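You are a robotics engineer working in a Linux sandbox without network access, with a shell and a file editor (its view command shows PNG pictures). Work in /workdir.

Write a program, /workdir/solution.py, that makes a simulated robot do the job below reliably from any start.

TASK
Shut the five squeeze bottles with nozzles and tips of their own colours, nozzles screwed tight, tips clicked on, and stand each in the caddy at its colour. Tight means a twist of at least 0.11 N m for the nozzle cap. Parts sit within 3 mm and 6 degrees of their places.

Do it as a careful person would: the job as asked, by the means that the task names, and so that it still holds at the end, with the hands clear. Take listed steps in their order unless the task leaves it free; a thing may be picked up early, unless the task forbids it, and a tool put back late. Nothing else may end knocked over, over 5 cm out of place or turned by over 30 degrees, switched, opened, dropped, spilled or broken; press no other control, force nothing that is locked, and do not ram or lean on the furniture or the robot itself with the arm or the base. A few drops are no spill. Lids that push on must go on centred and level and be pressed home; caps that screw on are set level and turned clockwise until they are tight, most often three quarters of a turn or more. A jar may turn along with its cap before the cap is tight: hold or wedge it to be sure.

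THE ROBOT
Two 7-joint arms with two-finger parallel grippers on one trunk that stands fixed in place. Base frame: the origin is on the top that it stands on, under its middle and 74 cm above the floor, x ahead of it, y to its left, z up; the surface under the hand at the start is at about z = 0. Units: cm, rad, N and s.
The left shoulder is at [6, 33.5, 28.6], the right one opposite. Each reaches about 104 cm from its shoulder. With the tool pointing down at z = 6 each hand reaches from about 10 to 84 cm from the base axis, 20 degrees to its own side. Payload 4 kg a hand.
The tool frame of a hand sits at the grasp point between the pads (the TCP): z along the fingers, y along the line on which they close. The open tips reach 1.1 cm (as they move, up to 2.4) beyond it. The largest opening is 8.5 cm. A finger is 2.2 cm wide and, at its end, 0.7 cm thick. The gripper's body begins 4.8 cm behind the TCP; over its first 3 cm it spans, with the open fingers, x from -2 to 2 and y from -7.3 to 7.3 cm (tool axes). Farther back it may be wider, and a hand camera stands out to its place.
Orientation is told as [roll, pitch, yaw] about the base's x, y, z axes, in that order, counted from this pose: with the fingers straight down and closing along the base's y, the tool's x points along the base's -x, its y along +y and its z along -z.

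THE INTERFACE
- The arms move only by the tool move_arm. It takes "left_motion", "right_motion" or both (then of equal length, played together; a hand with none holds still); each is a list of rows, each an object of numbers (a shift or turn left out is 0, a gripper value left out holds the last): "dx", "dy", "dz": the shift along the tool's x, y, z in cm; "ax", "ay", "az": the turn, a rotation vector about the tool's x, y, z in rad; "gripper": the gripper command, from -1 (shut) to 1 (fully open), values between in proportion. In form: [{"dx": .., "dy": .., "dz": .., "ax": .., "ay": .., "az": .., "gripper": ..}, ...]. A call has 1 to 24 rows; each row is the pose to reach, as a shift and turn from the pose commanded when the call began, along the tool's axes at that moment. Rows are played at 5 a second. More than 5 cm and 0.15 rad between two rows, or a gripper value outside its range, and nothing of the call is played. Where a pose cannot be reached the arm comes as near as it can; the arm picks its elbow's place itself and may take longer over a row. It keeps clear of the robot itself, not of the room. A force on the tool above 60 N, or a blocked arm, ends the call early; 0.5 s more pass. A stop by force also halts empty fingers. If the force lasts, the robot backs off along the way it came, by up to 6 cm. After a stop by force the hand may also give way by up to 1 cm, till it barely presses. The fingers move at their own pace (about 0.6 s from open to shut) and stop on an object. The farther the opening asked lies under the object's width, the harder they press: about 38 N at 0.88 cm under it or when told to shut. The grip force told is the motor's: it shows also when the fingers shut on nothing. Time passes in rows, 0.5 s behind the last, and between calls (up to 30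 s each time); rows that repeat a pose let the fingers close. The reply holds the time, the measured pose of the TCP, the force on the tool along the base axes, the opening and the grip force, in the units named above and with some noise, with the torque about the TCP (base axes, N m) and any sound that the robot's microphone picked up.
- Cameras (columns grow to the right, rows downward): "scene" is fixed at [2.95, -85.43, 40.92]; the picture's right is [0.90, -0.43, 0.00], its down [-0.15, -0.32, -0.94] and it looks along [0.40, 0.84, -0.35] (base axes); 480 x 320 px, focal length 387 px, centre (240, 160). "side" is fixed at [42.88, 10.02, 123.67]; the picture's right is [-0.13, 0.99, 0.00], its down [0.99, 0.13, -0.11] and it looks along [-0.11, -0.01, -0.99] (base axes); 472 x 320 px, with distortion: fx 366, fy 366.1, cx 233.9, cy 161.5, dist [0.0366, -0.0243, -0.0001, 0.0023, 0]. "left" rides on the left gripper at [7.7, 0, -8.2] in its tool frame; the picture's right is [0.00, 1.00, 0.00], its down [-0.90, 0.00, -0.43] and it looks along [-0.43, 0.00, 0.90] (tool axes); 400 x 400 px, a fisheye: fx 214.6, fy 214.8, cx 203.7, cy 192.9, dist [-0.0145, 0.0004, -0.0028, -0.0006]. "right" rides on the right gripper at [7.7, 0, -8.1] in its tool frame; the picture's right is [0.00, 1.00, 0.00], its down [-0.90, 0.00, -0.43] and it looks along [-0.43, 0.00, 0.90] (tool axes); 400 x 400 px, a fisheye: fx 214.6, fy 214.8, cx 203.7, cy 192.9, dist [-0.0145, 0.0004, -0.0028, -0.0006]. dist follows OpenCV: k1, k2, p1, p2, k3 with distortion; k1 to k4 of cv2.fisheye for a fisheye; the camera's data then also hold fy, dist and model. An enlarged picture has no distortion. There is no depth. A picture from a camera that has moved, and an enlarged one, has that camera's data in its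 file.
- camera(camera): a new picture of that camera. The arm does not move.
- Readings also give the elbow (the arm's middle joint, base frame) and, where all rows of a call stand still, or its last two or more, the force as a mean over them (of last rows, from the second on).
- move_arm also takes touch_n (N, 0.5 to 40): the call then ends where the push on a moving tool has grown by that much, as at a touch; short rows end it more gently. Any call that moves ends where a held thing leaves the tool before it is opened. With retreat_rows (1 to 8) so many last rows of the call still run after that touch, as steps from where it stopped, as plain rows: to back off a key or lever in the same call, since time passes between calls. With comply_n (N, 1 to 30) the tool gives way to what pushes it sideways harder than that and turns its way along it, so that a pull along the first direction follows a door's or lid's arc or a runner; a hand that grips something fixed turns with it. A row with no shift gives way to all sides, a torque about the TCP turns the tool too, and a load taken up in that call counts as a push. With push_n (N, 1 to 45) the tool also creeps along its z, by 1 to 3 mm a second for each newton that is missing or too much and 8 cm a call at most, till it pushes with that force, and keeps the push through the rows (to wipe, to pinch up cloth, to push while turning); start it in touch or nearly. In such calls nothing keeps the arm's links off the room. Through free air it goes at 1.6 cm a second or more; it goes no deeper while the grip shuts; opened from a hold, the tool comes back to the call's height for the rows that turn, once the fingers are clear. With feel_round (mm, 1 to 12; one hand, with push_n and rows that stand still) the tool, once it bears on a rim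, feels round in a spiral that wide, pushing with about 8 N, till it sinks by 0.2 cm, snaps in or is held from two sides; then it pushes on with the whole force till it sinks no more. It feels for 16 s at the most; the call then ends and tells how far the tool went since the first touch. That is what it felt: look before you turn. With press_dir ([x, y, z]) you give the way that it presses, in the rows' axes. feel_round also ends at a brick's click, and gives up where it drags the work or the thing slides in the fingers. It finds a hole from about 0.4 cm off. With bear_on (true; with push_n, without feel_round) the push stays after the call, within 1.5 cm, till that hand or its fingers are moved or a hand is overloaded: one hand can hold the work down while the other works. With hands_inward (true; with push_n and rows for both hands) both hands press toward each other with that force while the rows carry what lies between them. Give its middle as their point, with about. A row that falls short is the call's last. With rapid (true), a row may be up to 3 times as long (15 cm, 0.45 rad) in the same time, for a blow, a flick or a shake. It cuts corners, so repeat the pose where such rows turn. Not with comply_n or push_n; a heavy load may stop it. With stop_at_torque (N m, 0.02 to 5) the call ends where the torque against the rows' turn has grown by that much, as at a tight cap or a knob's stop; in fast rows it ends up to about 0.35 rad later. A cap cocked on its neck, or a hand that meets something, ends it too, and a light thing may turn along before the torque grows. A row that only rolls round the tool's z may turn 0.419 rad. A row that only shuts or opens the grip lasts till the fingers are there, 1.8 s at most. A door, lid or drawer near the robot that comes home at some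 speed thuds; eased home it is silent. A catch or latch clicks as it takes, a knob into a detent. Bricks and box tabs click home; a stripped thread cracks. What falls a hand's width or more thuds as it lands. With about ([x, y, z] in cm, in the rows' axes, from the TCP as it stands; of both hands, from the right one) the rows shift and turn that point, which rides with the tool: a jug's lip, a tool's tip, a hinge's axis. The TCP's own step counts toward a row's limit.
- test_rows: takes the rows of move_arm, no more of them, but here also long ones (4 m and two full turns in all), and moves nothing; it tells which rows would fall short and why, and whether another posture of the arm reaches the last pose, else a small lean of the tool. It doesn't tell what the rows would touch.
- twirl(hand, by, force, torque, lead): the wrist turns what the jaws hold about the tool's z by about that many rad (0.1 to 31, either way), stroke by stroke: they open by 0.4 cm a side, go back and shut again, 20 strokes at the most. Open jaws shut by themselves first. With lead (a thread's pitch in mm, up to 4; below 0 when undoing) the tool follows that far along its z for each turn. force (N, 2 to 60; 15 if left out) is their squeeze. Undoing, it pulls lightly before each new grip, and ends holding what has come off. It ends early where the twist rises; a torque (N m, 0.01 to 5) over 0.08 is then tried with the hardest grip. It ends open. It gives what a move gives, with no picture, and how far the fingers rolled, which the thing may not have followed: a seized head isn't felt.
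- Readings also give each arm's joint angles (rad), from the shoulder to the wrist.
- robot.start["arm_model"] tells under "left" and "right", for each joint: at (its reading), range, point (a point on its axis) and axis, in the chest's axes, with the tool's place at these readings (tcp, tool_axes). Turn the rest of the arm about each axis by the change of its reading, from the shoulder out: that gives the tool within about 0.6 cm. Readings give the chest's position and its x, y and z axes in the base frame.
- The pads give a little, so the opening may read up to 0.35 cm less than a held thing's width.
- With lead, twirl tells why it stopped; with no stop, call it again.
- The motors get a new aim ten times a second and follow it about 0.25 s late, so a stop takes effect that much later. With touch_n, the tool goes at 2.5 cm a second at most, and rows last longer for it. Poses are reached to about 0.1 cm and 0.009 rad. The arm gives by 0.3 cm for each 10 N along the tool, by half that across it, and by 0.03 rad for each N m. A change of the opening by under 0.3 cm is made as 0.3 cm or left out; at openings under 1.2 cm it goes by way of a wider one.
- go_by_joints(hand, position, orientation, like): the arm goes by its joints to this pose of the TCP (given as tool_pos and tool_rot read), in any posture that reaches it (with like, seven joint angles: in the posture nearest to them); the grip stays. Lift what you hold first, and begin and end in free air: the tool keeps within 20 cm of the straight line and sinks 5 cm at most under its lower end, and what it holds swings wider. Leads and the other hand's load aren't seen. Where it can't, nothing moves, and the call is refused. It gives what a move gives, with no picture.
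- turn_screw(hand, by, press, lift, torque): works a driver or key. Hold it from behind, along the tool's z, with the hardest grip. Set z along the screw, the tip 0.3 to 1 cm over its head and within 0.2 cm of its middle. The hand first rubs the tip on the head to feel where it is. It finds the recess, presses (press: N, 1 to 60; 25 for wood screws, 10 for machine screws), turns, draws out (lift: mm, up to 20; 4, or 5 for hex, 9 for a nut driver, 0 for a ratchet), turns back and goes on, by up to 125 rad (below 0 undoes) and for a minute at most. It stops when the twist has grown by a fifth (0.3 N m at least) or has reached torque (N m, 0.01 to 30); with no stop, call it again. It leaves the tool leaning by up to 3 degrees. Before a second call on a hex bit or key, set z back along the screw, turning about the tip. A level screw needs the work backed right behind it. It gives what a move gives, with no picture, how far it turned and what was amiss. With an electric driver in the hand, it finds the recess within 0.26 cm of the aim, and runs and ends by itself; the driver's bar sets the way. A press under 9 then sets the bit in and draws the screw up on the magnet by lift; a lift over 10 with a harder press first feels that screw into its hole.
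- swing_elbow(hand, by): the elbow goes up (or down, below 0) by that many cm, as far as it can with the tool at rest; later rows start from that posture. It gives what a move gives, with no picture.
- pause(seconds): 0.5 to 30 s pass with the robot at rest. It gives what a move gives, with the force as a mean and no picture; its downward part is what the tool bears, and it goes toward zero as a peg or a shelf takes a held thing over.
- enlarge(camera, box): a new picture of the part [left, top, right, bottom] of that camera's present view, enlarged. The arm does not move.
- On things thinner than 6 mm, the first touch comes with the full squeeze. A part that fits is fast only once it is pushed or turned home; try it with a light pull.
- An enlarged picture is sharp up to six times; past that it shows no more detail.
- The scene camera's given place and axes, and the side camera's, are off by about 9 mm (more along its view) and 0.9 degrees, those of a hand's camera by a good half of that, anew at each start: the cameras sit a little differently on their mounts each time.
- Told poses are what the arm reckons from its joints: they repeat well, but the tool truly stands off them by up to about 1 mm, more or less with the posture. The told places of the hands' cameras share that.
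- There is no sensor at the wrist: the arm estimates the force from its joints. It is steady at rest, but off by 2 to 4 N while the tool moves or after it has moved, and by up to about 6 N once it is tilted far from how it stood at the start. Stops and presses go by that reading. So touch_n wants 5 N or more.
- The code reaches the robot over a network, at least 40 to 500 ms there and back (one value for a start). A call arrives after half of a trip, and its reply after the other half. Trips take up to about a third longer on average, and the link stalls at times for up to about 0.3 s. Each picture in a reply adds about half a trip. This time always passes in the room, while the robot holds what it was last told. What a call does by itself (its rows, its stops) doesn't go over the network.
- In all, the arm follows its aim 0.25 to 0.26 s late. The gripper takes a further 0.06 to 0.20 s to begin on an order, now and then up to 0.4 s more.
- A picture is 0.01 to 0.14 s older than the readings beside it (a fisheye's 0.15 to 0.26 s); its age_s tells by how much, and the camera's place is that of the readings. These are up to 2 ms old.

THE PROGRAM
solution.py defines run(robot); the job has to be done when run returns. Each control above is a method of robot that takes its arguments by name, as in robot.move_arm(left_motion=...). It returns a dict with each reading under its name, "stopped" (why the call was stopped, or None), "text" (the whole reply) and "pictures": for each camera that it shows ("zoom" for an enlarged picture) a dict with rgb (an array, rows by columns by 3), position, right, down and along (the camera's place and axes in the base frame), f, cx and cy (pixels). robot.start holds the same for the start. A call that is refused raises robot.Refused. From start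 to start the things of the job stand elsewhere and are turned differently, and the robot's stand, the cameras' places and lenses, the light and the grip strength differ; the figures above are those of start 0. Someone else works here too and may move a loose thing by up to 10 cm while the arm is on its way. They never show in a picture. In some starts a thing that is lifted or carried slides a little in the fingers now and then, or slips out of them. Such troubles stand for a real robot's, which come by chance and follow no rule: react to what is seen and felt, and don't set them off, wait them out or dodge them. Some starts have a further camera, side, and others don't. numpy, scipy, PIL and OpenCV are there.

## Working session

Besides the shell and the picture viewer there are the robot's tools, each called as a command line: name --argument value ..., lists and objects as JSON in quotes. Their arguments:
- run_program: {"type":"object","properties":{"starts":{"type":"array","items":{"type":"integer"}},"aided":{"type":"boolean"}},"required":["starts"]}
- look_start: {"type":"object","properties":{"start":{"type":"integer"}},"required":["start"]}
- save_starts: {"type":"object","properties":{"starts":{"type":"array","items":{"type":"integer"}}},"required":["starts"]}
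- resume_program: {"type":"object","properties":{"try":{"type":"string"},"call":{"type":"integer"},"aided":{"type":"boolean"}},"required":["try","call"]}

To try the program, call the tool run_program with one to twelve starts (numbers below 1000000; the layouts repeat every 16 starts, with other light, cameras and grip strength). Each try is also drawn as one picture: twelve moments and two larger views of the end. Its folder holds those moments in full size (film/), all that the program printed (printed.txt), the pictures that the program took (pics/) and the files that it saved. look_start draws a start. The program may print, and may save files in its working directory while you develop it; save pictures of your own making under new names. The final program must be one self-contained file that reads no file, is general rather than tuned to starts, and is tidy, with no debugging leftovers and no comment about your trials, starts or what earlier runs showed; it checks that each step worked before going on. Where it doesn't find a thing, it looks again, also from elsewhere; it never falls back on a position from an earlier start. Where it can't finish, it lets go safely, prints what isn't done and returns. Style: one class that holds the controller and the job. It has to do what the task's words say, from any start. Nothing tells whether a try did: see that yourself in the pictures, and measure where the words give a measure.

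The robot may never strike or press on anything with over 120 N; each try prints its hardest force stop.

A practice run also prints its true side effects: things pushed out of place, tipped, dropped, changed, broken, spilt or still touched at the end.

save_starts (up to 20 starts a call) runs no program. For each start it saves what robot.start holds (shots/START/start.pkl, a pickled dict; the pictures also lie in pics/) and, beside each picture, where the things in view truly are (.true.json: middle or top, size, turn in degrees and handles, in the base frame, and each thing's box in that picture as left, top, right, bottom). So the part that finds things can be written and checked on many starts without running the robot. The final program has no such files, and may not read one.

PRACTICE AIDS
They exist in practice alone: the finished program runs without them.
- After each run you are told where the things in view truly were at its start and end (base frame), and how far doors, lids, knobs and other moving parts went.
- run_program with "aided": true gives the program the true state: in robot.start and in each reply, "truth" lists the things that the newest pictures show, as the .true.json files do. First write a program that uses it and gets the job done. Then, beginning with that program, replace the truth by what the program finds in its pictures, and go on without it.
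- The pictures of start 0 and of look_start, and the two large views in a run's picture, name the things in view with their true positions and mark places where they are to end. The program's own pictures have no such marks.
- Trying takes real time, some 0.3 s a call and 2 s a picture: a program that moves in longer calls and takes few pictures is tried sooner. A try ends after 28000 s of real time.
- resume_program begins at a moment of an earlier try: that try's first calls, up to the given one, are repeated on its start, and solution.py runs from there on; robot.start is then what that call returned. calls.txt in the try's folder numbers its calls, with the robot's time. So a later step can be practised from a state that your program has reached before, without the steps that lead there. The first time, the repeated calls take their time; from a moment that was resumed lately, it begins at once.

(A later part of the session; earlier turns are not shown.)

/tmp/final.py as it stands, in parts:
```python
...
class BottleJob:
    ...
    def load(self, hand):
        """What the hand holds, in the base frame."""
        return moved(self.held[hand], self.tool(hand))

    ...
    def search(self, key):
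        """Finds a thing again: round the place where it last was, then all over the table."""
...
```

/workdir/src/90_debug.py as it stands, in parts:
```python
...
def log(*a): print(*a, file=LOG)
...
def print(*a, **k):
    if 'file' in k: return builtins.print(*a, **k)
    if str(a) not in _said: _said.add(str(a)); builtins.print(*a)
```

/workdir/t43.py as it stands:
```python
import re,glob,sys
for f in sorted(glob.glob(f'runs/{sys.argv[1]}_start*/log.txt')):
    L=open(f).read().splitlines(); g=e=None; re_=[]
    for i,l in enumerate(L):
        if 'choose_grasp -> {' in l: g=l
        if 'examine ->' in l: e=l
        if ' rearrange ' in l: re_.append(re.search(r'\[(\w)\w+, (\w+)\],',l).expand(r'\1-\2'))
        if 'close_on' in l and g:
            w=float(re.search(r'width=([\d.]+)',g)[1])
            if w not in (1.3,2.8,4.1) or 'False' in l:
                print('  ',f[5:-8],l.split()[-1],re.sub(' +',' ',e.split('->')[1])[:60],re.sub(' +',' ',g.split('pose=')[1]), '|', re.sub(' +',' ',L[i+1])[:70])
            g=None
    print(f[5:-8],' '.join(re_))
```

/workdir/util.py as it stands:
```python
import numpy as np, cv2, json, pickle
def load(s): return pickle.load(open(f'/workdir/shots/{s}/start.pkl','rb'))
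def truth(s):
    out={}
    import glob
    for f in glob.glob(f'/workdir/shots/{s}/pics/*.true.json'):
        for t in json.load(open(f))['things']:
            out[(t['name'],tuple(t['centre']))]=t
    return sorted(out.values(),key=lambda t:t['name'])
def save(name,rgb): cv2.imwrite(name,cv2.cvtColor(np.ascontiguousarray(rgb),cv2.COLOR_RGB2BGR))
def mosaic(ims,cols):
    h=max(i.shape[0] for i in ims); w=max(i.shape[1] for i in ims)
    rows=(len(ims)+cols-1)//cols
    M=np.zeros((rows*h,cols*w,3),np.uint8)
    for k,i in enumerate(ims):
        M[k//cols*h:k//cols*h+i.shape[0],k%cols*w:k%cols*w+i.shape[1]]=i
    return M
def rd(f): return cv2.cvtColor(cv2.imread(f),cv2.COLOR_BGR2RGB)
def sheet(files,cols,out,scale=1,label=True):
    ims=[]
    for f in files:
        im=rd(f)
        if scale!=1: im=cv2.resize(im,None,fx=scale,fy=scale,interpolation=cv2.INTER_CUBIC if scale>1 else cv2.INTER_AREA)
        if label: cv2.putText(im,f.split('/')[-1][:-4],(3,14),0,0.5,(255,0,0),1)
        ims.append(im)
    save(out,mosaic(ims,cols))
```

View /workdir/runs/037_start19/film.png

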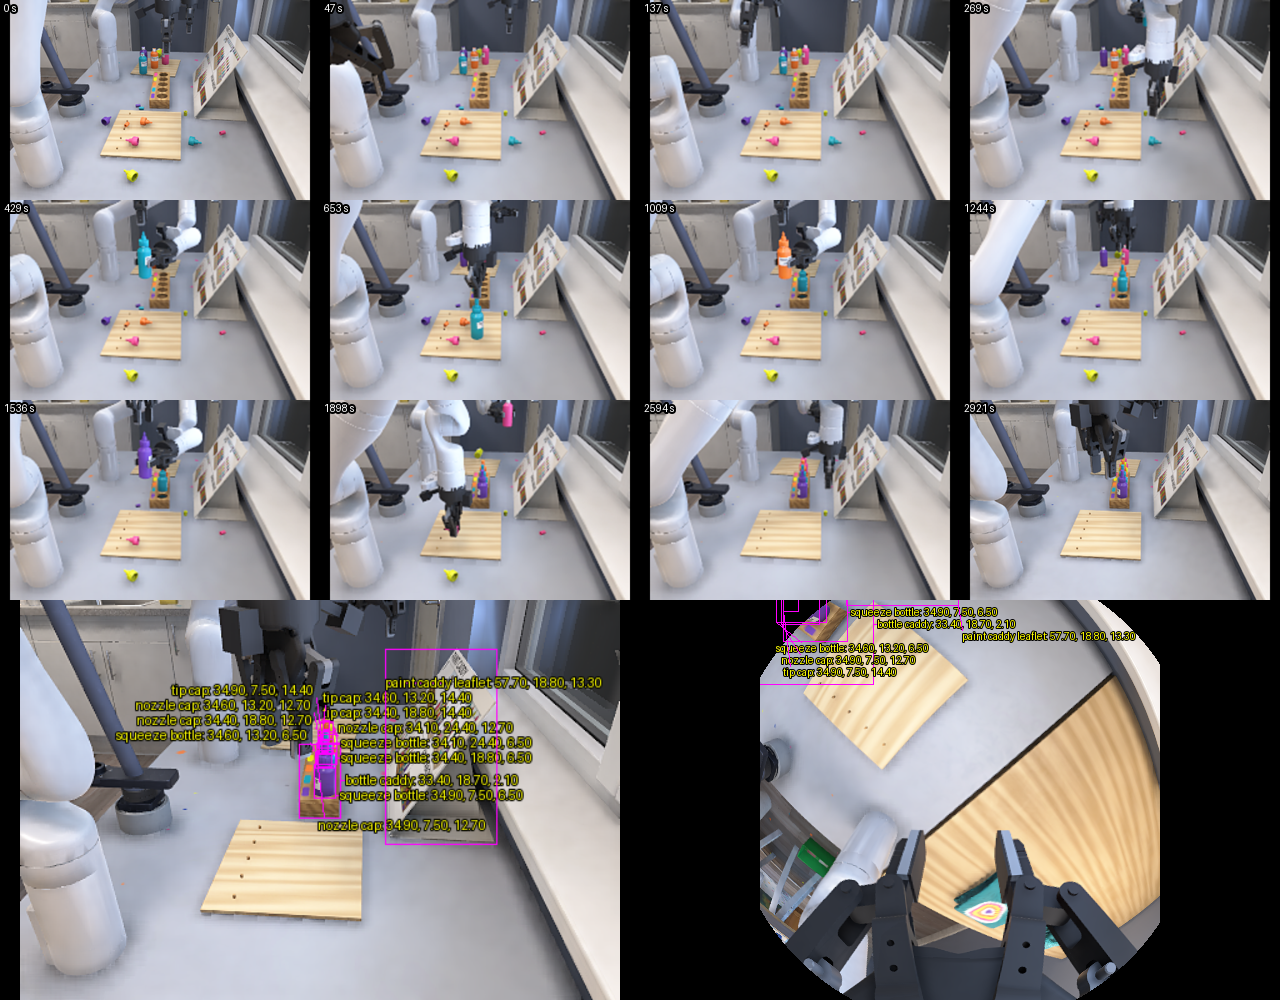

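```bash
cd /workdir && cp -r src src_037 && grep -nE "SETBACK|!!" runs/037_start*/log.txt | cut -c1-200; python t43.py 037 | cut -c1-330; ls runs/037_start19
```

```text
runs/037_start14/log.txt:285:#504 !! the orange tip slipped out of the right hand
runs/037_start14/log.txt:286:!! SETBACK the orange tip slipped out of the right hand
runs/037_start14/log.txt:525:#939 !! the purple bottle slipped out of the right hand
runs/037_start14/log.txt:526:!! SETBACK the purple bottle slipped out of the right hand
runs/037_start14/log.txt:567:#1009 !! the purple bottle slipped out of the left hand
runs/037_start14/log.txt:568:!! SETBACK the purple bottle slipped out of the left hand
runs/037_start14/log.txt:800:#1401 !! the yellow nozzle slipped out of the right hand
runs/037_start14/log.txt:801:!! SETBACK the yellow nozzle slipped out of the right hand
runs/037_start14/log.txt:819:!! SETBACK the right hand did not get the yellow nozzle
runs/037_start15/log.txt:209:#354 !! the teal bottle slipped out of the right hand
runs/037_start15/log.txt:210:!! SETBACK the teal bottle slipped out of the right hand
runs/037_start15/log.txt:287:#494 !! the orange bottle slipped out of the left hand
runs/037_start15/log.txt:288:!! SETBACK the orange bottle slipped out of the left hand
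runs/037_start15/log.txt:582:#1043 !! the pink bottle slipped out of the right hand
runs/037_start15/log.txt:583:!! SETBACK the pink bottle slipped out of the right hand
runs/037_start15/log.txt:785:#1433 !! the yellow nozzle slipped out of the right hand
runs/037_start15/log.txt:786:!! SETBACK the yellow nozzle slipped out of the right hand
runs/037_start16/log.txt:219:!! SETBACK the right hand did not get the teal nozzle
runs/037_start22/log.txt:385:!! SETBACK the right hand did not get the purple nozzle
runs/037_start25/log.txt:623:!! SETBACK the right hand did not get the pink tip
runs/037_start28/log.txt:193:!! SETBACK the teal hole is not where it was
runs/037_start30/log.txt:209:#368 !! the orange bottle slipped out of the right hand
runs/037_start30/log.txt:210:!! SETBACK the orange bottle slipped out of the right hand
runs/037_start30/log.txt:560:#989 !! the purple bottle slipped out of the left hand
runs/037_start30/log.txt:561:!! SETBACK the purple bottle slipped out of the left hand
runs/037_start31/log.txt:148:!! SETBACK the right hand did not get the teal tip
runs/037_start31/log.txt:377:#678 !! the orange bottle slipped out of the left hand
runs/037_start31/log.txt:378:!! SETBACK the orange bottle slipped out of the left hand
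runs/037_start31/log.txt:706:#1278 !! the yellow bottle slipped out of the right hand
runs/037_start31/log.txt:707:!! SETBACK the yellow bottle slipped out of the right hand
runs/037_start31/log.txt:728:#1322 !! the yellow bottle slipped out of the right hand
runs/037_start31/log.txt:729:!! SETBACK the yellow bottle slipped out of the right hand
runs/037_start41/log.txt:372:!! SETBACK the orange nozzle is not on the bottle
runs/037_start41/log.txt:450:!! SETBACK the orange nozzle does not go on
runs/037_start41/log.txt:486:!! SETBACK the orange nozzle does not go on
runs/037_start41/log.txt:522:!! SETBACK the orange nozzle does not go on
runs/037_start41/log.txt:558:!! SETBACK the orange nozzle does not go on
runs/037_start41/log.txt:565:#1036 !! the orange nozzle slipped out of the right hand
runs/037_start41/log.txt:851:!! SETBACK the right hand did not get the orange tip
   037_start14 False  n:yellow [ 27.8 -52.58 2.05] [-0.85 0.24 -0.47] err [-0.49  <[ 27.32 -52.44 2.75] x[ 0.93 -0.26 -0.26] z[-0.25 0.07 -0.97]> width=2.80 cost=0.78 opening=4.40} | !! SETBACK the right hand did not get the yellow nozzle
037_start14 b-pink b-purple b-purple n-purple b-yellow n-yellow n-yellow n-yellow
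   037_start15 True  t:teal [ 10.38 -15.88 0.65] [-0.66 0.75 0. ] err [-0.04 0.0 <[ 10.05 -14.91 2.84] x[ 0.68 0.6 -0.42] z[-0.32 -0.28 -0.91]> width=1.90 cost=3.62 opening=3.50} |  fit v45 share 0.87 t moved [-0.02 0.02 -0.03] 0.3deg
   037_start15 True  t:orange [ 44.39 -13.52 0.65] [-0.59 0.8 0. ] err [-0.07 0. <[ 44.12 -13.31 2.6 ] x[ 0.44 -0.9 0. ] z[-0. 0. -1.]> width=1.56 cost=3.23 opening=3.16} |  fit v123 share 0.64 t moved [ 0.02 -0. 0.04] 0.7deg
   037_start15 True  t:pink [ 59.57 -22.04 0.65] [ 0.97 -0.25 0. ] err [-0.01 0. <[ 60.45 -22.59 2.8 ] x[-0.07 -0.96 -0.26] z[ 0.02 0.26 -0.97]> width=2.05 cost=3.71 opening=3.65} |  fit v235 share 0.74 t moved [-0.03 -0.02 -0.01] 4.3deg
037_start15 t-teal t-pink
   037_start16 False  n:teal [ 43.22 -36.12 1.4 ] [ 0.14 -0.99 0. ] err [4. 3.5 0 <[ 43.35 -37.03 2.55] x[-0.14 0.99 0. ] z[ 0. -0. -1.]> width=2.80 cost=0.43 opening=4.40} | !! SETBACK the right hand did not get the teal nozzle
   037_start16 True  t:teal [ 55.64 -15.12 0.65] [ 0.82 -0.58 0. ] err [ 0.02 0. <[ 56.27 -15.96 2.8 ] x[-0.41 -0.87 -0.26] z[ 0.11 0.23 -0.97]> width=2.05 cost=3.38 opening=3.65} |  fit v97 share 0.80 t moved [-0.01 0.02 -0. ] 4.4deg
   037_start16 True  t:pink [42.91 -6.26 0.65] [-0.94 -0.34 0. ] err [0.02 0.12  <[42.13 -6.89 2.8 ] x[ 0.33 -0.91 -0.26] z[-0.09 0.24 -0.97]> width=1.90 cost=2.87 opening=3.50} |  fit v251 share 0.73 t moved [0.03 0.01 0.04] 0.2deg
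037_start16 t-teal b-pink t-pink
037_start17 b-pink
   037_start19 True  t:teal [26.07 2.98 0.65] [1. 0.01 0. ] err [ 0.02 -0.01 0.0 <[27.13 2.38 2.8 ] x[-0.15 0.8 0.57] z[-0.11 0.56 -0.82]> width=2.05 cost=6.30 opening=2.65} |  fit v45 share 0.89 t moved [ 0.01 0.08 -0.03] 2.1deg
037_start19 t-teal b-orange b-purple b-pink n-yellow t-yellow
   037_start22 False  n:purple [28.23 -0.06 1.4 ] [-0.9 0.43 0. ] err [ 8.43 -0.5 <[27.44 0.31 2.55] x[-0.9 0.43 0. ] z[ 0. -0. -1.]> width=2.80 cost=0.14 opening=4.40} | !! SETBACK the right hand did not get the purple nozzle
   037_start22 True  t:pink [ 19.41 -14.5 0.65] [0.18 0.98 0. ] err [-0.02 0.04  <[ 20.19 -13.67 2.8 ] x[ 0.81 -0.14 -0.57] z[-0.56 0.1 -0.82]> width=1.90 cost=3.21 opening=3.50} |  fit v208 share 0.88 t moved [0.01 0.01 0.03] 1.0deg
037_start22 n-teal b-pink t-pink b-yellow
   037_start25 True  t:orange [58.92 -7.97 0.65] [-0.02 -1. 0. ] err [ 0.1 0.08  <[58.49 -9.34 2.8 ] x[-0.54 -0.61 -0.57] z[ 0.38 0.43 -0.82]> width=2.07 cost=5.17 opening=3.17} |  fit v93 share 0.84 t moved [-0.09 -0.19 -0.15] 2.8deg
   037_start25 False  t:pink [37.31 -1.08 0.65] [ 0.71 -0.71 0. ] err [-0.02 -0.0 <[38.16 -1.93 2.83] x[ 0.61 -0.61 -0.5 ] z[-0.35 0.35 -0.87]> width=1.30 cost=2.34 opening=1.90} | !! SETBACK the right hand did not get the pink tip
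037_start25 t-orange t-purple b-pink b-yellow
   037_start28 True  n:teal [ 37.32 -36.68 1.89] [-0.65 -0.63 -0.41] err [ 0.01  <[ 36.23 -37.96 2.76] x[-0.48 -0.66 -0.57] z[ 0.34 0.46 -0.82]> width=2.98 cost=5.29 opening=3.58} |  fit v26 share 0.72 n moved [0.06 0.06 0.03] 1.3deg
037_start28 b-pink
037_start30 b-pink n-purple b-purple b-yellow n-yellow
   037_start31 False  t:teal [ 10.47 -15.84 0.65] [-0.67 0.74 0. ] err [-7.17 5.0 <[ 10.13 -14.87 2.84] x[ 0.67 0.61 -0.42] z[-0.31 -0.28 -0.91]> width=1.90 cost=3.79 opening=3.50} | !! SETBACK the right hand did not get the teal tip
   037_start31 True  t:pink [ 59.64 -22.14 0.65] [ 0.97 -0.24 0. ] err [ 0.06 -0 <[ 60.48 -22.69 2.8 ] x[-0.23 -0.94 -0.26] z[ 0.06 0.25 -0.97]> width=1.90 cost=2.80 opening=3.50} |  fit v206 share 0.79 t moved [ 0.08 -0.03 0.01] 0.5deg
037_start31 t-teal t-teal t-pink
   037_start41 False  t:orange [58.9 -8.08 0.65] [-0.04 -1. 0. ] err [ 0.06 -0.03 <[58.37 -9.73 2.67] x[-0.38 -0.6 -0.71] z[ 0.38 0.6 -0.71]> width=1.94 cost=4.61 opening=3.54} | !! SETBACK the right hand did not get the orange tip
037_start41 n-orange n-orange n-orange n-orange n-orange n-orange n-orange n-orange n-orange n-orange n-orange t-orange b-pink b-yellow
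   037_start44 True  n:teal [ 37.32 -36.85 1.91] [-0.65 -0.63 -0.43] err [ 0.02  <[ 36.24 -38.13 2.76] x[-0.48 -0.66 -0.57] z[ 0.34 0.46 -0.82]> width=2.98 cost=4.29 opening=4.58} |  fit v26 share 0.72 n moved [ 0.01 -0.06 -0.01] 1.7deg
037_start44 b-pink
calls.txt
film
film.png
log.txt
pics
printed.txt
solution.py
views
```

```bash
cd /workdir && export OMP_NUM_THREADS=1 OPENBLAS_NUM_THREADS=1; python - <<'E'
import pickle,glob,re
fs=sorted(glob.glob('runs/037_start19/views/[0-9]*.pkl'),key=lambda f:int(re.findall(r'(\d+)\.pkl',f)[0]))
from dev import *
for f in fs[-3:]:
    d=pickle.load(open(f,'rb'))
    print(f,[(u['centre']) for u in d['truth'] if u['name']=='tip cap'])
E
sed -n 335,470p runs/037_start41/log.txt | grep -vE '   travel |make_way|  found' | sed -E 's/ +/ /g; s/\[ /[/g' | cut -c1-250
```

```text
runs/037_start19/views/280.pkl [[33.9, 29.9, 14.4], [34.1, 24.4, 14.4], [34.4, 18.8, 14.4], [34.6, 13.2, 14.4], [34.9, 7.5, 14.4]]
runs/037_start19/views/281.pkl [[33.9, 29.9, 14.4], [34.1, 24.4, 14.4], [34.4, 18.8, 14.4], [34.6, 13.2, 14.4], [34.9, 7.5, 14.4]]
runs/037_start19/views/282.pkl [[33.9, 29.9, 14.4], [34.1, 24.4, 14.4], [34.4, 18.8, 14.4], [34.6, 13.2, 14.4], [34.9, 7.5, 14.4]]
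 fit v113 share 0.69 b moved [-0.06 -0.24 1.85] 3.1deg
#610 way left gap 3.0 corners 5 cpu 0 [-1.42 0.77 -0.1 1.84 -1.35 1.62 2.6 ] [-0.35 1.11 -0.85 1.95 -0.98 1.01 2.58] [1.55 0.11 0.46 1.97 0.43 1.12 -1.82]
 fit v115 share 0.53 b moved [-0. 0.07 0.02] 0.8deg
1026s #621 fit_to_both -> [b:orange [31.08 -9.84 20.02] [-0.02 -0. 1. ] err [-0.21 0.15 1.92] tilt 3]
 fit v117 share 0.52 b moved [0.01 0.02 0.01] 0.2deg
1032s #627 fit_to_both -> [b:orange [31.05 -10.04 20.01] [-0. -0. 1.] err [-0.15 0.15 1.91] tilt 2]
1034s #628 close_on -> True
 fit v119 share 0.65 b moved [0.01 -0. -0.31] 2.7deg
1042s #635 fit_to_both -> [b:orange [30.71 -9.95 19.65] [0.04 -0.03 1. ] err [-0.05 0.21 1.54] tilt 1]
1042s #635 mount [nozzle, 10.25], orange
1042s #635 choose_grasp -> {hand=right pose=<[26.79 -18. 3.65] x[0.83 0.5 -0.26] z[-0.22 -0.13 -0.97]> width=2.80 cost=0.87 opening=4.40}
1057s #643 examine -> n:orange [25.6 -18.32 2.3 ] [0.86 0.51 0. ] err [0.12 0.1 0. ] tilt 90
1060s #646 examine -> n:orange [25.61 -18.32 2.3 ] [0.86 0.51 0. ] err [0.13 0.1 0. ] tilt 90
1060s #646 choose_grasp -> {hand=right pose=<[26.7 -17.67 3.65] x[0.83 0.49 -0.26] z[-0.22 -0.13 -0.97]> width=2.80 cost=0.56 opening=4.40}
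1063s #647 feel -> 0.08
1066s #648 close_on -> True
 fit v122 share 0.71 n moved [0.02 0.01 -0.05] 0.3deg
#654 refused
 fit v124 share 0.69 b moved [-0.01 -0.01 -0.18] 1.0deg n moved [-0.07 0.15 -0.12] 0.4deg
1091s #664 fit_to_both -> [b:orange [30.64 -10.11 19.54] [0.06 -0.01 1. ] err [-0.04 0.15 1.43] tilt 1, n:orange [31.19 -10.18 31.94] [0.05 -0.03 1. ] err [-0.02 0.06 -0.06] tilt 3]
 fit v126 share 0.71 b moved [-0.02 -0.03 -0.11] 0.7deg n moved [0.01 -0.03 -0.03] 0.3deg
1096s #669 fit_to_both -> [b:orange [30.61 -10.19 19.43] [0.06 0.01 1. ] err [-0.07 0.14 1.32] tilt 1, n:orange [31.29 -10.18 31.02] [0.06 -0.01 1. ] err [-0.1 0.11 -0.09] tilt 4]
1096s #669 feel -> 0.07
1103s #672 ** move_arm thud, thud None [32.66, -11.16, 36.98] [-0.1, 1.1, -4.6] [0.6, 0.35, -0.22]
1103s #672 screw_on 
 fit v128 share 0.43 b moved [0.34 -0.36 -1.1 ] 11.3deg
1114s #681 fit_to_both -> [b:orange [31.75 -10.95 18.38] [-0.12 0.09 0.99] [10.25] err [0.1 -0.15 0.22] tilt 1]
 fit v128 share 0.51 b moved [0.03 -0.01 -0.03] 1.0deg n moved [-0.15 0.18 -0.14] 0.2deg
1114s #681 fit_to_both -> [b:orange [31.71 -10.93 18.35] [-0.1 0.08 0.99] err [0.14 -0.17 0.2 ] tilt 1, n:orange [30.39 -9.85 28.38] [-0.12 0.09 0.99] err [-1.75 -12.57 17.66] tilt 0]
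 fit v129 share 0.14 n moved [-0.29 0.31 -0.26] 0.3deg
!! SETBACK the orange nozzle is not on the bottle
1116s #683 recover the orange nozzle is not on the bottle
1116s #683 mount [nozzle, 10.25], orange
 fit v130 share 0.13 n moved [-0.28 0.31 -0.26] 0.2deg
1118s #685 search [nozzle, orange]
1144s #709 choose_grasp -> None
1144s #709 rearrange [right], [nozzle, orange], 
1144s #709 choose_grasp -> {hand=right pose=<[25.08 -18.38 3.69] x[0.04 0.87 -0.5 ] z[-0.02 -0.5 -0.87]> width=2.80 cost=1.11 opening=4.40}
1153s #714 examine -> n:orange [25.09 -18.27 2.87] [-0.04 -0.89 -0.45] err [0.02 0.14 -0.03] tilt 116
1157s #717 examine -> n:orange [25.1 -18.3 2.83] [-0.05 -0.9 -0.44] err [0.01 0.11 -0.05] tilt 116
1157s #717 choose_grasp -> {hand=right pose=<[25.1 -18.39 3.69] x[0.05 0.86 -0.5 ] z[-0.03 -0.5 -0.87]> width=2.80 cost=1.09 opening=4.40}
1159s #718 feel -> 0.08
1163s #719 close_on -> True
 fit v136 share 0.78 n moved [-0. -0.03 0.01] 0.5deg
1167s #723 put_down right, False, 
1167s #723 choose_grasp -> {hand=right pose=<[30.23 -11.77 3.45] x[0.71 0.71 0. ] z[-0. -0. -1.]> width=2.80 cost=0.99 opening=4.40}
 fit v137 share 0.80 n moved [-0.02 0. -0.03] 0.4deg
1175s #729 feel -> 0.03
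1178s #730 feel -> 1.17
1181s #731 release right, 9
1184s #733 mount [nozzle, 10.25], orange
1184s #733 choose_grasp -> {hand=right pose=<[30.22 -11.73 3.45] x[0.71 0.71 0. ] z[-0. -0. -1.]> width=2.80 cost=1.03 opening=4.40}
1192s #739 examine -> n:orange [30.77 -11.11 2.85] [-0.62 -0.64 -0.44] err [0.02 0.1 -0.04] tilt 116
1195s #742 examine -> n:orange [30.78 -11.11 2.83] [-0.63 -0.64 -0.44] err [0.02 0.11 -0.05] tilt 116
1195s #742 choose_grasp -> None
1198s #743 choose_grasp -> None
1198s #743 rearrange [right], [nozzle, orange], 
1198s #743 choose_grasp -> {hand=right pose=<[30.44 -11.46 3.65] x[0.67 0.69 -0.26] z[-0.18 -0.19 -0.97]> width=2.80 cost=0.76 opening=4.40}
1205s #748 examine -> n:orange [30.78 -11.13 2.86] [-0.63 -0.64 -0.45] err [0.03 0.09 -0.04] tilt 116
1208s #751 examine -> n:orange [30.79 -11.13 2.87] [-0.63 -0.64 -0.45] err [0.04 0.09 -0.03] tilt 116
1208s #751 choose_grasp -> {hand=right pose=<[30.45 -11.48 3.65] x[0.68 0.69 -0.26] z[-0.18 -0.18 -0.97]> width=2.80 cost=0.72 opening=4.40}
1210s #752 feel -> 0.05
1214s #753 close_on -> True
 fit v142 share 0.65 n moved [-0. 0.03 -0.04] 0.6deg
1218s #757 put_down right, False, 
1218s #757 choose_grasp -> {hand=right pose=<[30.23 -11.77 3.45] x[0.71 0.71 0. ] z[-0. -0. -1.]> width=2.80 cost=0.95 opening=4.40}
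 fit v143 share 0.80 n moved [-0.09 0.03 0.04] 0.7deg
1226s #762 feel -> 0.03
1229s #763 feel -> 0.07
1231s #764 release right, 9
1234s #766 mount [nozzle, 10.25], orange
1234s #766 choose_grasp -> {hand=right pose=<[30.26 -11.74 3.45] x[0.71 0.71 0. ] z[-0. -0. -1.]> width=2.80 cost=1.05 opening=4.40}
1243s #772 examine -> n:orange [30.99 -11.1 2.3 ] [-0.7 -0.72 0. ] err [0.09 0.06 0. ] tilt 90
1247s #775 examine -> n:orange [30.99 -11.11 2.3 ] [-0.7 -0.72 0. ] err [0.1 0.05 0. ] tilt 90
1247s #775 choose_grasp -> {hand=right pose=<[30.34 -11.78 3.45] x[0.7 0.72 0. ] z[-0. -0. -1.]> width=2.80 cost=0.96 opening=4.40}
1251s #778 feel -> 0.01
1254s #779 close_on -> True
 fit v146 share 0.67 n moved [0.05 0.01 -0.02] 0.2deg
 fit v148 share 0.76 b moved [0.03 0.04 0.04] 0.9deg n moved [-0.01 0.07 0.09] 0.5deg
1274s #793 fit_to_both -> [b:orange [31.62 -10.86 18.34] [-0.09 0.09 0.99] err [0.11 -0.14 0.19] tilt 1, n:orange [30.29 -9.65 30.72] [-0.11 0.08 0.99] err [-0.03 0.1 0. ] tilt 7]
 fit v150 share 0.77 b moved [0.01 0.01 0.02] 0.2deg n moved [-0.01 0.02 0.08] 0.3deg
1279s #798 fit_to_both -> [b:orange [31.61 -10.85 18.36] [-0.09 0.09 0.99] err [0.12 -0.13 0.21] tilt 1, n:orange [30.58 -9.75 29.86] [-0.1 0.09 0.99] err [-0.01 0.12 0.05] tilt 7]
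1279s #798 feel -> 0.58
 fit v152 share 0.76 b moved [0. 0. -0.04] 0.1deg n moved [-0.02 -0.01 -0.08] 0.1deg
1288s #804 fit_to_both -> [b:orange [31.63 -10.88 18.1 ] [-0.09 0.09 0.99] err [0.15 -0.17 0.16] tilt 0, n:orange [30.51 -9.75 30.25] [-0.09 0.09 0.99] err [-0.07 0.14 0.03] tilt 8]
 fit v154 share 0.78 b moved [-0. 0. 0.02] 0.1deg n moved [0.02 -0. 0.05] 0.0deg
1293s #809 fit_to_both -> [b:orange [31.63 -10.85 18.13] [-0.09 0.09 0.99] err [0.15 -0.16 0.18] tilt 0, n:orange [30.63 -9.81 29.62] [-0.09 0.09 0.99] err [-0.04 0.08 0.1 ] tilt 8]
1293s #809 feel -> 0.53
 fit v156 share 0.76 b moved [0. -0.01 -0.02] 0.2deg n moved [-0.04 -0.02 0.05] 0.1deg
1302s #815 fit_to_both -> [b:orange [31.62 -10.8 17.88] [-0.09 0.08 0.99] err [0.14 -0.16 0.24] tilt 0, n:orange [30.59 -9.79 30.01] [-0.08 0.09 0.99] err [0.02 0.09 0.09] tilt 7]
 fit v158 share 0.77 b moved [0. -0. -0.02] 0.1deg n moved [-0. 0.05 0. ] 0.2deg
1307s #820 fit_to_both -> [b:orange [31.62 -10.78 17.86] [-0.09 0.08 0.99] err [0.14 -0.15 0.22] tilt 0, n:orange [30.64 -9.87 29.38] [-0.09 0.08 0.99] err [-0.04 0.09 0.06] tilt 7]
1307s #820 feel -> 0.65
!! SETBACK the orange nozzle does not go on
1313s #822 recover the orange nozzle does not go on
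1313s #822 put_down right
 fit v159 share 0.65 n moved [0.1 0.03 -0.01] 0.8deg
1325s #829 feel -> 0.04
1328s #830 feel -> 1.10
1331s #831 release right, 9
1334s #833 mount [nozzle, 10.25], orange
1334s #833 choose_grasp -> {hand=right pose=<[30.21 -11.76 3.45] x[0.71 0.71 0. ] z[-0. -0. -1.]> width=2.80 cost=0.89 opening=4.40}
1339s #837 examine -> n:orange [30.89 -11.06 2.3 ] [-0.71 -0.71 0. ] err [0.08 0.03 0. ] tilt 90
1342s #840 examine -> n:orange [30.89 -11.08 2.3 ] [-0.71 -0.71 0. ] err [0.07 0.01 0. ] tilt 90
1342s #840 choose_grasp -> {hand=right pose=<[30.23 -11.73 3.45] x[0.71 0.71 0. ] z[-0. -0. -1.]> width=2.80 cost=0.92 opening=4.40}
1346s #843 feel -> 0.05
1350s #844 close_on -> True
 fit v162 share 0.66 n moved [0.01 0.03 -0.02] 0.1deg
```

```bash
cd /workdir && export OMP_NUM_THREADS=1 OPENBLAS_NUM_THREADS=1; sed -n 318,336p runs/037_start41/log.txt | grep -vE '   travel |make_way|  found' | sed -E 's/ +/ /g; s/\[ /[/g' | cut -c1-250; echo ...; sed -n 540,640p runs/037_start41/log.txt | grep -vE '   travel |make_way|  found|fit v|choose_gr' | sed -E 's/ +/ /g; s/\[ /[/g' | cut -c1-220; cat dev.py sv.py
```

```text
 fit v108 share 0.91 b moved [-0.02 0.05 -0.03] 0.6deg
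957s #579 sight_hole -> True
 fit v110 share 0.91 b moved [0.02 0.06 -0.01] 0.2deg
965s #587 feel -> 0.28
970s #588 release right, 9
973s #590 finish orange
973s #590 choose_grasp -> {hand=right pose=<[26.79 -18. 3.65] x[0.83 0.5 -0.26] z[-0.22 -0.13 -0.97]> width=2.80 cost=0.87 opening=4.40}
973s #590 choose_grasp -> {hand=right pose=<[58.27 -9.65 2.67] x[-0.4 -0.58 -0.71] z[0.4 0.58 -0.71]> width=1.94 cost=4.85 opening=3.54}
973s #590 hold_up_standing orange
973s #590 choose_grasp -> {hand=right pose=<[31.88 42.55 9.96] x[0.24 0.9 0.37] z[0.1 0.36 -0.93]> width=4.10 cost=1.43 opening=5.70}
986s #597 examine -> b:orange [32.12 42.98 0.9 ] [0. 0. 1.] err [0.02 0.08 0. ] tilt 0
990s #600 examine -> b:orange [32.14 42.98 0.9 ] [0. 0. 1.] err [0.04 0.08 0. ] tilt 0
990s #600 choose_grasp -> {hand=right pose=<[32.02 42.56 9.96] x[0.24 0.9 0.37] z[0.1 0.36 -0.93]> width=4.10 cost=1.19 opening=5.70}
991s #601 feel -> 0.11
995s #602 close_on -> True
 fit v113 share 0.69 b moved [-0.06 -0.24 1.85] 3.1deg
...
1569s #996 fit_to_both -> [b:orange [31.64 -10.79 17.86] [-0.09 0.08 0.99] err [0.17 -0.08 0.22] tilt 1, n:orange [30.43 -9.75 30.85] [-0.09 0.08 0.99] err [0.05 0.1 0.04] tilt 6]
1574s #1001 fit_to_both -> [b:orange [31.63 -10.8 17.82] [-0.09 0.08 0.99] err [0.16 -0.08 0.19] tilt 1, n:orange [30.62 -9.89 29.39] [-0.09 0.07 0.99] err [0.04 0.06 0.08] tilt 7]
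1574s #1001 feel -> 0.54
1583s #1007 fit_to_both -> [b:orange [31.66 -10.79 17.61] [-0.09 0.07 0.99] err [0.18 -0.09 0.27] tilt 1, n:orange [30.68 -9.87 29.79] [-0.09 0.07 0.99] err [0. 0.07 0.08] tilt 7]
1589s #1013 fit_to_both -> [b:orange [31.66 -10.78 17.58] [-0.09 0.07 0.99] err [0.18 -0.08 0.25] tilt 1, n:orange [30.65 -9.92 29.1 ] [-0.09 0.07 0.99] err [-0.03 0.13 0.08] tilt 7]
1589s #1013 feel -> 0.56
1598s #1019 fit_to_both -> [b:orange [31.71 -10.74 17.34] [-0.09 0.07 0.99] err [0.22 -0.15 0.21] tilt 1, n:orange [30.57 -9.9 29.58] [-0.09 0.08 0.99] err [-0. 0.05 0.07] tilt 7]
1605s #1026 fit_to_both -> [b:orange [31.72 -10.74 17.32] [-0.09 0.07 0.99] err [0.21 -0.15 0.19] tilt 1, n:orange [30.65 -9.89 28.79] [-0.08 0.07 0.99] err [-0.02 0.05 0.08] tilt 6]
1605s #1026 feel -> 0.62
!! SETBACK the orange nozzle does not go on
1610s #1028 recover the orange nozzle does not go on
1610s #1028 put_down right
#1036 !! the orange nozzle slipped out of the right hand
1625s #1036 recover the orange nozzle slipped out of the right hand
1628s #1038 mount [nozzle, 10.25], orange
1629s #1040 search [nozzle, orange]
1651s #1062 rearrange [right], [nozzle, orange], 
1662s #1067 examine -> n:orange [30. -14.75 2.85] [-0.86 -0.25 -0.45] err [-0.02 -0.05 -0.04] tilt 116
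1666s #1070 examine -> n:orange [30.01 -14.76 2.86] [-0.86 -0.25 -0.45] err [-0.01 -0.06 -0.03] tilt 116
1670s #1073 feel -> 0.03
1674s #1074 close_on -> True
1678s #1078 put_down right, False, 
1685s #1083 feel -> 0.06
1688s #1084 feel -> 0.07
1690s #1085 release right, 9
1693s #1087 mount [nozzle, 10.25], orange
1701s #1092 examine -> n:orange [30.4 -19.09 2.85] [-0.83 0.33 -0.44] err [0.04 -0.02 -0.04] tilt 116
1704s #1095 examine -> n:orange [30.4 -19.09 2.84] [-0.83 0.33 -0.44] err [0.03 -0.02 -0.05] tilt 116
1708s #1096 rearrange [right], [nozzle, orange], 
1715s #1101 examine -> n:orange [30.39 -19.09 2.87] [-0.83 0.33 -0.45] err [0.03 -0.02 -0.03] tilt 116
1719s #1104 examine -> n:orange [30.38 -19.09 2.86] [-0.83 0.33 -0.45] err [0.02 -0.02 -0.03] tilt 116
1721s #1105 feel -> 0.03
1725s #1106 close_on -> True
1729s #1110 put_down right, False, 
1737s #1115 feel -> 0.05
1740s #1116 feel -> 0.03
1742s #1117 release right, 9
1745s #1119 mount [nozzle, 10.25], orange
1753s #1124 examine -> n:orange [30.49 -19.14 2.83] [-0.83 0.35 -0.44] err [-0.07 0.06 -0.05] tilt 116
1756s #1127 examine -> n:orange [30.51 -19.14 2.81] [-0.83 0.35 -0.43] err [-0.06 0.05 -0.06] tilt 116
1760s #1128 rearrange [right], [nozzle, orange], 
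1767s #1133 examine -> n:orange [30.5 -19.14 2.88] [-0.82 0.34 -0.45] err [-0.04 0.04 -0.03] tilt 116
1770s #1136 examine -> n:orange [30.5 -19.15 2.87] [-0.82 0.34 -0.45] err [-0.05 0.04 -0.03] tilt 116
1773s #1137 feel -> 0.10
1776s #1138 close_on -> True
1780s #1142 put_down right, False, 
1788s #1147 feel -> 0.05
1791s #1148 feel -> 0.07
1794s #1149 release right, 9
1797s #1151 mount [nozzle, 10.25], orange
import glob,pickle,time,sys
from util import save,mosaic
exec(''.join(open(f).read() for f in sorted(glob.glob('/workdir/src/[0-8]*.py'))))
np.set_printoptions(precision=2,suppress=True,linewidth=220)
class Fake:
    Refused=KeyError
def data(f):
    D=pickle.load(open(f,'rb')); r=Fake(); r.start=D['start']; j=BottleJob(r)
    return j,[Record(**v) for v in D['wide']],[(t,[Record(**v) for v in vs]) for t,vs in D['close']],D['truth']
FILES=sorted(glob.glob('/workdir/runs/01[56]_*/data.pkl'))
def overlay(j,v,things,size=400,width=.25):
    im=v.rgb.copy(); k=size/len(im); im=cv2.resize(im,(size,size),interpolation=cv2.INTER_AREA if k<1 else cv2.INTER_CUBIC)
    if not hasattr(v,'hands'): v.hands=[]
    def dots(P,c):
        for p in ((j.project(v,P)+.5)*k).astype(int):
            if (p>=0).all() and (p<size).all(): im[p[1],p[0]]=c
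    for col in {t.colour for t in things}:
        th=[t for t in things if t.colour==col]
        L,n=j.edges(v,th,width); dots(L[:,:3]+10*L[:,3:6],(0,255,0)); dots(j.silhouette(v,th)[0],(255,0,0))
    return im
import util
def view(run,n):
    d=pickle.load(open(f'/workdir/runs/{run}/views/{n}.pkl','rb')); d['rgb']=cv2.imdecode(d.pop('png'),1); d.pop('hsv',0); return Record(**d)
def job_of(run):
    r=Fake(); r.start=pickle.load(open(f'/workdir/runs/{run}/views/start.pkl','rb')); return BottleJob(r)
def look(run,cached=True):
    import os
    j=job_of(run); V=[view(run,n) for n in range(1,15)]; j.survey=lambda: V
    f=f'/workdir/runs/{run}/cal.pkl'
    if cached and os.path.exists(f):
        j.lens_error,P=pickle.load(open(f,'rb')); j.calibrate=lambda v: P
    else:
        P=j.calibrate(V); pickle.dump((j.lens_error,P),open(f,'wb')); j.calibrate=lambda v: P
    j.first_look(); return j,V
def ortho(j,W):
    O=np.array([np.stack([j.from_above(v,v.rgb[...,k].astype('f4'),.9) for k in range(3)],-1) for v in W]); O[O.max(-1)<60]=np.nan
    with warnings.catch_warnings():
        warnings.simplefilter('ignore'); O=np.nan_to_num(np.nanmedian(O,0)).astype('u1')
    for lv,col in ((.5,(255,0,0)),(1.45,(0,0,255))):
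        cv2.drawContours(O,cv2.findContours(np.uint8(j.furniture>lv),cv2.RETR_LIST,cv2.CHAIN_APPROX_NONE)[0],-1,col,1)
    return O[130:540,130:930]
NAME={'bottle': 'squeeze bottle', 'nozzle': 'nozzle cap', 'tip': 'tip cap'}
def state(run,n):
    j=job_of(run); vars(j).update(pickle.load(open(f'/workdir/runs/{run}/views/state{n}.pkl','rb'))); j.failures={h:[] for h in HANDS}; j.redraw(); return j
class Kinematic:
    """A robot that only moves."""
    class Refused(Exception): pass
    def __init__(s,j): s.j=j; s.calls=0; s.mingap=9
    def put(s,hand,q):
        j=s.j; r=dict(j.reading); P=j.forward(hand,q)[0]
        r[f'{hand}_joint angles']=list(q); r[f'{hand}_tool_pos']=list(P[:3,3])
        with warnings.catch_warnings():
            warnings.simplefilter('ignore'); r[f'{hand}_tool_rot']=list(Rotation.from_matrix(P[:3,:3]@FINGERS_DOWN).as_euler('xyz'))
        r['stopped']=None; j.reading=r; s.calls+=1
        if max(np.linalg.norm(j.tool(h)[:3,3]-WORK_FOOT-8*UP) for h in HANDS)>14: s.mingap=min(s.mingap,j.arm_gap(hand,q))
        return r
    def go_by_joints(s,hand,position,orientation,like):
        s.mingap=min(s.mingap,s.j.arm_gap(hand,between([s.j.joints(hand),np.array(like)])))
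        return s.put(hand,np.array(like))
    def move_arm(s,**k):
        j=s.j; hand='left' if 'left_motion' in k else 'right'; P0=j.tool(hand); r=j.reading
        for row in k[f'{hand}_motion']:
            if 'gripper' in row: r=dict(j.reading); r[f'{hand}_gripper_width']=(row['gripper']+1)*4.25; r['stopped']=None; j.reading=r; continue
            P=P0@pose_of([row.get(a,0) for a in ('dx','dy','dz')],turn([row.get(a,0) for a in ('ax','ay','az')]))
            o=j.inverse(hand,P[None])[0]; r=s.put(hand,o[np.argmin(np.abs(o-j.joints(hand)).sum(1))])
        return r
def fresh(run,n=None):
    import os
    ns=sorted(int(f[5:-4]) for f in os.listdir(f'/workdir/runs/{run}/views') if f.startswith('state'))
    j=state(run,ns[0] if n is None else max(k for k in ns if k<=n))
    if os.path.exists(f'/workdir/runs/{run}/room.pkl'):
        j.furniture=np.maximum(np.where((j.furniture==np.float32(.9))|(j.furniture==2),j.furniture,0),pickle.load(open(f'/workdir/runs/{run}/room.pkl','rb')))
    j.stand=job_of(run).stand; j.redraw(); j.robot=Kinematic(j); j.random=np.random.default_rng(0)
    for h in HANDS:
        if j.held[h]: j.reading=dict(j.reading); j.reading[f'{h}_gripper_width']=j.grip_width[h]
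    return j
from dev import *
# usage: sv.py run n n n ... : shows views with the model of held things / nearby things
run=sys.argv[1]; j=job_of(run); ims=[]; size=400 if len(sys.argv)>6 else 520
for n in sys.argv[2:]:
    v=view(run,int(n)); j.lens_error=v.lens
    th=[t for t in v.held.values() if t]+[t for t in v.things.values() if np.abs(j.project(v,middle(t)[None])[0]-len(v.rgb)/2).max()<len(v.rgb)*.35]
    im=overlay(j,v,th,size); cv2.putText(im,f'{n} {v.hand}',(3,14),0,.5,(255,0,0),1); ims.append(im)
save('v/a.png',mosaic(ims,4 if size==400 else min(3,len(ims))))
```

```bash
cd /workdir && export OMP_NUM_THREADS=1 OPENBLAS_NUM_THREADS=1; python sv.py 037_start41 113 114 115 116 117 118 119 123
```

```text
(no output)
```

View /workdir/v/a.png

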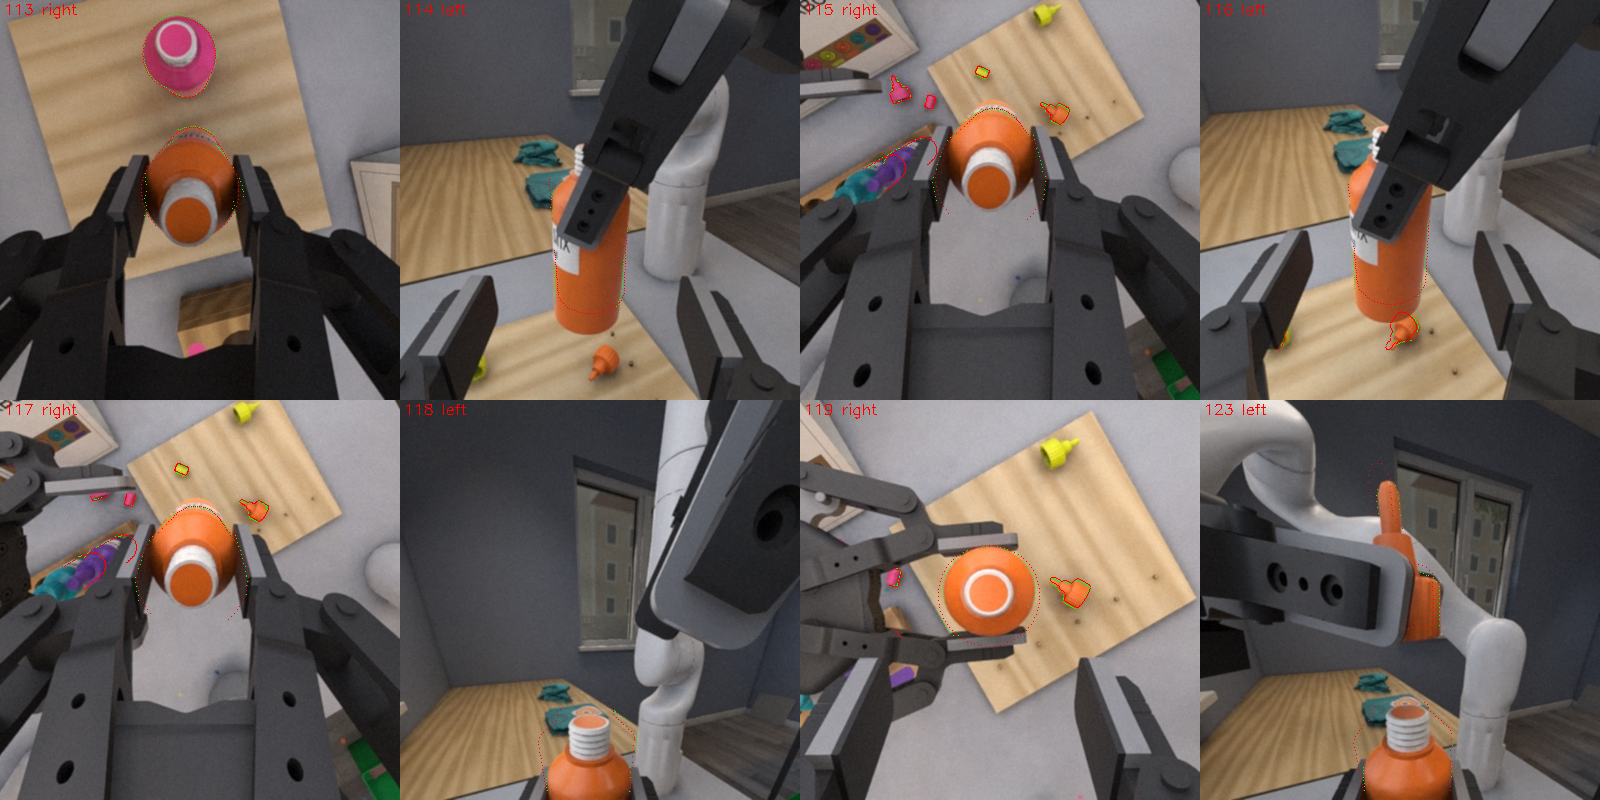

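```bash
cd /workdir && cat > t47.py <<'E'
import re,glob,sys,numpy as np
rows=[];big=[]
for f in sorted(glob.glob('runs/03[37]_start*/log.txt')):
    L=open(f).read().splitlines()
    for i,l in enumerate(L):
        m=re.search(r'fit v(\d+) share ([\d.]+) b moved \[([^\]]*)\] ([\d.]+)deg',l)
        if m:
            mv=np.array(m[3].split(),float)
            if np.linalg.norm(mv)>.6 or float(m[4])>6: print(f[5:-8],re.sub(' +',' ',l)[:110],'|',re.sub(' +',' ',L[i+1])[:150])
        m=re.search(r'fit_to_both -> \[b:\w+ \[([^\]]*)\] \[([^\]]*)\].*? err \[([^\]]*)\] tilt (\d+)',l)
        if m:
            ax=np.array(m[2].split(),float); e=np.array(m[3].split(),float); sh=float(re.search(r'share ([\d.]+)',L[i-1])[1])
            rows.append([*e,np.degrees(np.hypot(*ax[:2])),int(m[4]),sh,abs(np.degrees(ax@[-.906,.423,0]))])
            if (np.linalg.norm(e)>.6 or abs(rows[-1][3]-rows[-1][4])>3.5) and '037_start41' not in f: big.append((f[5:-8],re.sub(' +',' ',l)[:130],sh))
R=np.array(rows); print(len(R)); print(np.percentile(np.abs(R),[1,5,25,50,75,95,99],0).round(2))
for b in big[:30]: print(*b)
E
python t47.py
```

```text
033_start0  fit v35 share 0.84 b moved [-0.1 0.01 -1.14] 2.6deg | 333s #237 fit_to_both -> [b:teal [ 30.84 -10.07 18.95] [0.02 0.01 1. ] err [-0.07 0.1 0.15] tilt 0]
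033_start10  fit v19 share 0.86 b moved [ 0.11 -0.06 -0.68] 0.9deg | 180s #130 fit_to_both -> [b:teal [ 31.12 -10.06 19.32] [-0.01 0. 1. ] err [ 0.07 -0.06 0.02] tilt 0]
033_start13  fit v107 share 0.80 b moved [ 0.21 -0.47 -0.12] 8.4deg | 894s #606 travel right, [<[ 31.44 -10.25 29.18] x[-0.75 0.43 0.5 ] z[-0.44 0.25 -0.86]>, <[ 3
033_start13  fit v109 share 0.82 b moved [-0.35 0.29 0.22] 7.7deg | 909s #617 fit_to_both -> [b:purple [30.06 -9.48 20.18] [ 0.12 -0.06 0.99] err [ 0.04 -0.01 0.03] tilt 8]
033_start3  fit v112 share 0.80 b moved [ 0.37 0.28 -0.48] 6.2deg | 996s #654 travel left, [<[29.4 -4.6 16.45] x[-0.62 -0.62 0.47] z[-0.33 -0.33 -0.88]>, <[29.4 
033_start7  fit v107 share 0.75 b moved [-0.05 -0.62 -0.1 ] 9.2deg | 909s #610 travel right, [<[ 31.52 -10.3 29.19] x[-0.74 0.43 0.52] z[-0.45 0.26 -0.86]>, <[ 3
033_start7  fit v109 share 0.83 b moved [-0.54 0.31 0.41] 8.7deg | 925s #620 fit_to_both -> [b:purple [29.9 -9.31 20.44] [ 0.13 -0.07 0.99] err [ 0.04 -0.02 0.18] tilt 9]
033_start9  fit v68 share 0.64 b moved [-0.12 -0.24 -0.16] 6.3deg | 609s #406 travel right, [<[ 31.55 -10.32 29.17] x[-0.76 0.44 0.48] z[-0.41 0.24 -0.88]>, <[ 3
033_start9  fit v70 share 0.70 b moved [-0.31 -0. 0.28] 6.2deg | 633s #421 fit_to_both -> [b:orange [ 30.3 -10.02 20.31] [0.1 0. 0.99] err [-0.03 -0.11 0.08] tilt 6]
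037_start19  fit v17 share 0.80 b moved [ 0.37 -0.62 -0.19] 11.5deg | 219s #120 travel right, [<[ 31.56 -10.32 29.17] x[-0.73 0.42 0.55] z[-0.47 0.27 -0.84]>, <[ 3
037_start19  fit v19 share 0.91 b moved [-0.57 0.34 0.3 ] 11.3deg | 239s #131 fit_to_both -> [b:teal [29.62 -9.18 20.38] [ 0.17 -0.1 0.98] err [ 0.05 -0.01 0.07] tilt 11]
037_start30  fit v257 share 0.84 b moved [-0.03 0.14 -1.02] 1.0deg n moved [-0.06 0.2 -0.11] 0.8deg | 2041s #1411 fit_to_both -> [b:yellow [31.06 -9.82 19.29] [-0. 0.01 1. ] err [-0.06 0.06 0.09] tilt 1, n:yellow [30.85 -9.69 32.62] [-0.01 -0. 1. ] err
037_start41  fit v113 share 0.69 b moved [-0.06 -0.24 1.85] 3.1deg | 999s #606 travel right, [<[30.74 -9.85 27.07] x[ 0.79 -0.45 0.42] z[ 0.36 -0.21 -0.91]>, <[30.74
037_start41  fit v128 share 0.43 b moved [ 0.34 -0.36 -1.1 ] 11.3deg | 1114s #681 fit_to_both -> [b:orange [ 31.75 -10.95 18.38] [-0.12 0.09 0.99] [10.25] err [ 0.1 -0.15 0.22] tilt 1]
2046
[[0.   0.   0.   0.   0.   0.57 0.  ]
 [0.   0.   0.01 0.   0.   0.64 0.  ]
 [0.02 0.02 0.05 0.57 0.   0.74 0.24]
 [0.04 0.04 0.11 0.81 1.   0.8  0.48]
 [0.07 0.06 0.18 1.28 1.   0.84 0.76]
 [0.12 0.1  0.27 2.07 2.   0.88 1.52]
 [0.17 0.15 0.36 6.53 2.   0.89 6.37]]
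033_start1 2687s #1609 fit_to_both -> [b:pink [ 31.2 -10.19 19.94] [-0.03 0.06 1. ] err [-0.09 0.01 1.03] tilt 1] 0.39
037_start25 536s #373 fit_to_both -> [b:orange [ 31.09 -10.19 20.05] [0.01 0.01 1. ] err [ 0.13 -0.12 0.05] tilt 5] 0.47
037_start25 541s #379 fit_to_both -> [b:orange [31.01 -9.99 19.97] [0. 0. 1.] err [ 0.23 -0.17 0.07] tilt 5] 0.44
```

```bash
cd /workdir && export OMP_NUM_THREADS=1 OPENBLAS_NUM_THREADS=1; grep -n -B6 -A8 "536s #373 fit_to_both" runs/037_start25/log.txt | sed -E 's/ +/ /g; s/\[ /[/g' | cut -c1-200; N=$(grep -B1 "536s #373 fit_to_both" runs/037_start25/log.txt | head -1 | sed -E 's/.*fit v([0-9]+).*/\1/'); python sv.py 037_start25 $((N-2)) $((N-1)) $N $((N+1)) $((N+2)) $((N+3)) $((N+4))
```

```text
Traceback (most recent call last):
  File "/workdir/sv.py", line 5, in <module>
    v=view(run,int(n)); j.lens_error=v.lens
  File "/workdir/dev.py", line 23, in view
    d=pickle.load(open(f'/workdir/runs/{run}/views/{n}.pkl','rb')); d['rgb']=cv2.imdecode(d.pop('png'),1); d.pop('hsv',0); return Record(**d)
                  ~~~~^^^^^^^^^^^^^^^^^^^^^^^^^^^^^^^^^^^^^^^^^^^
FileNotFoundError: [Errno 2] No such file or directory: '/workdir/runs/037_start25/views/-2.pkl'
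```

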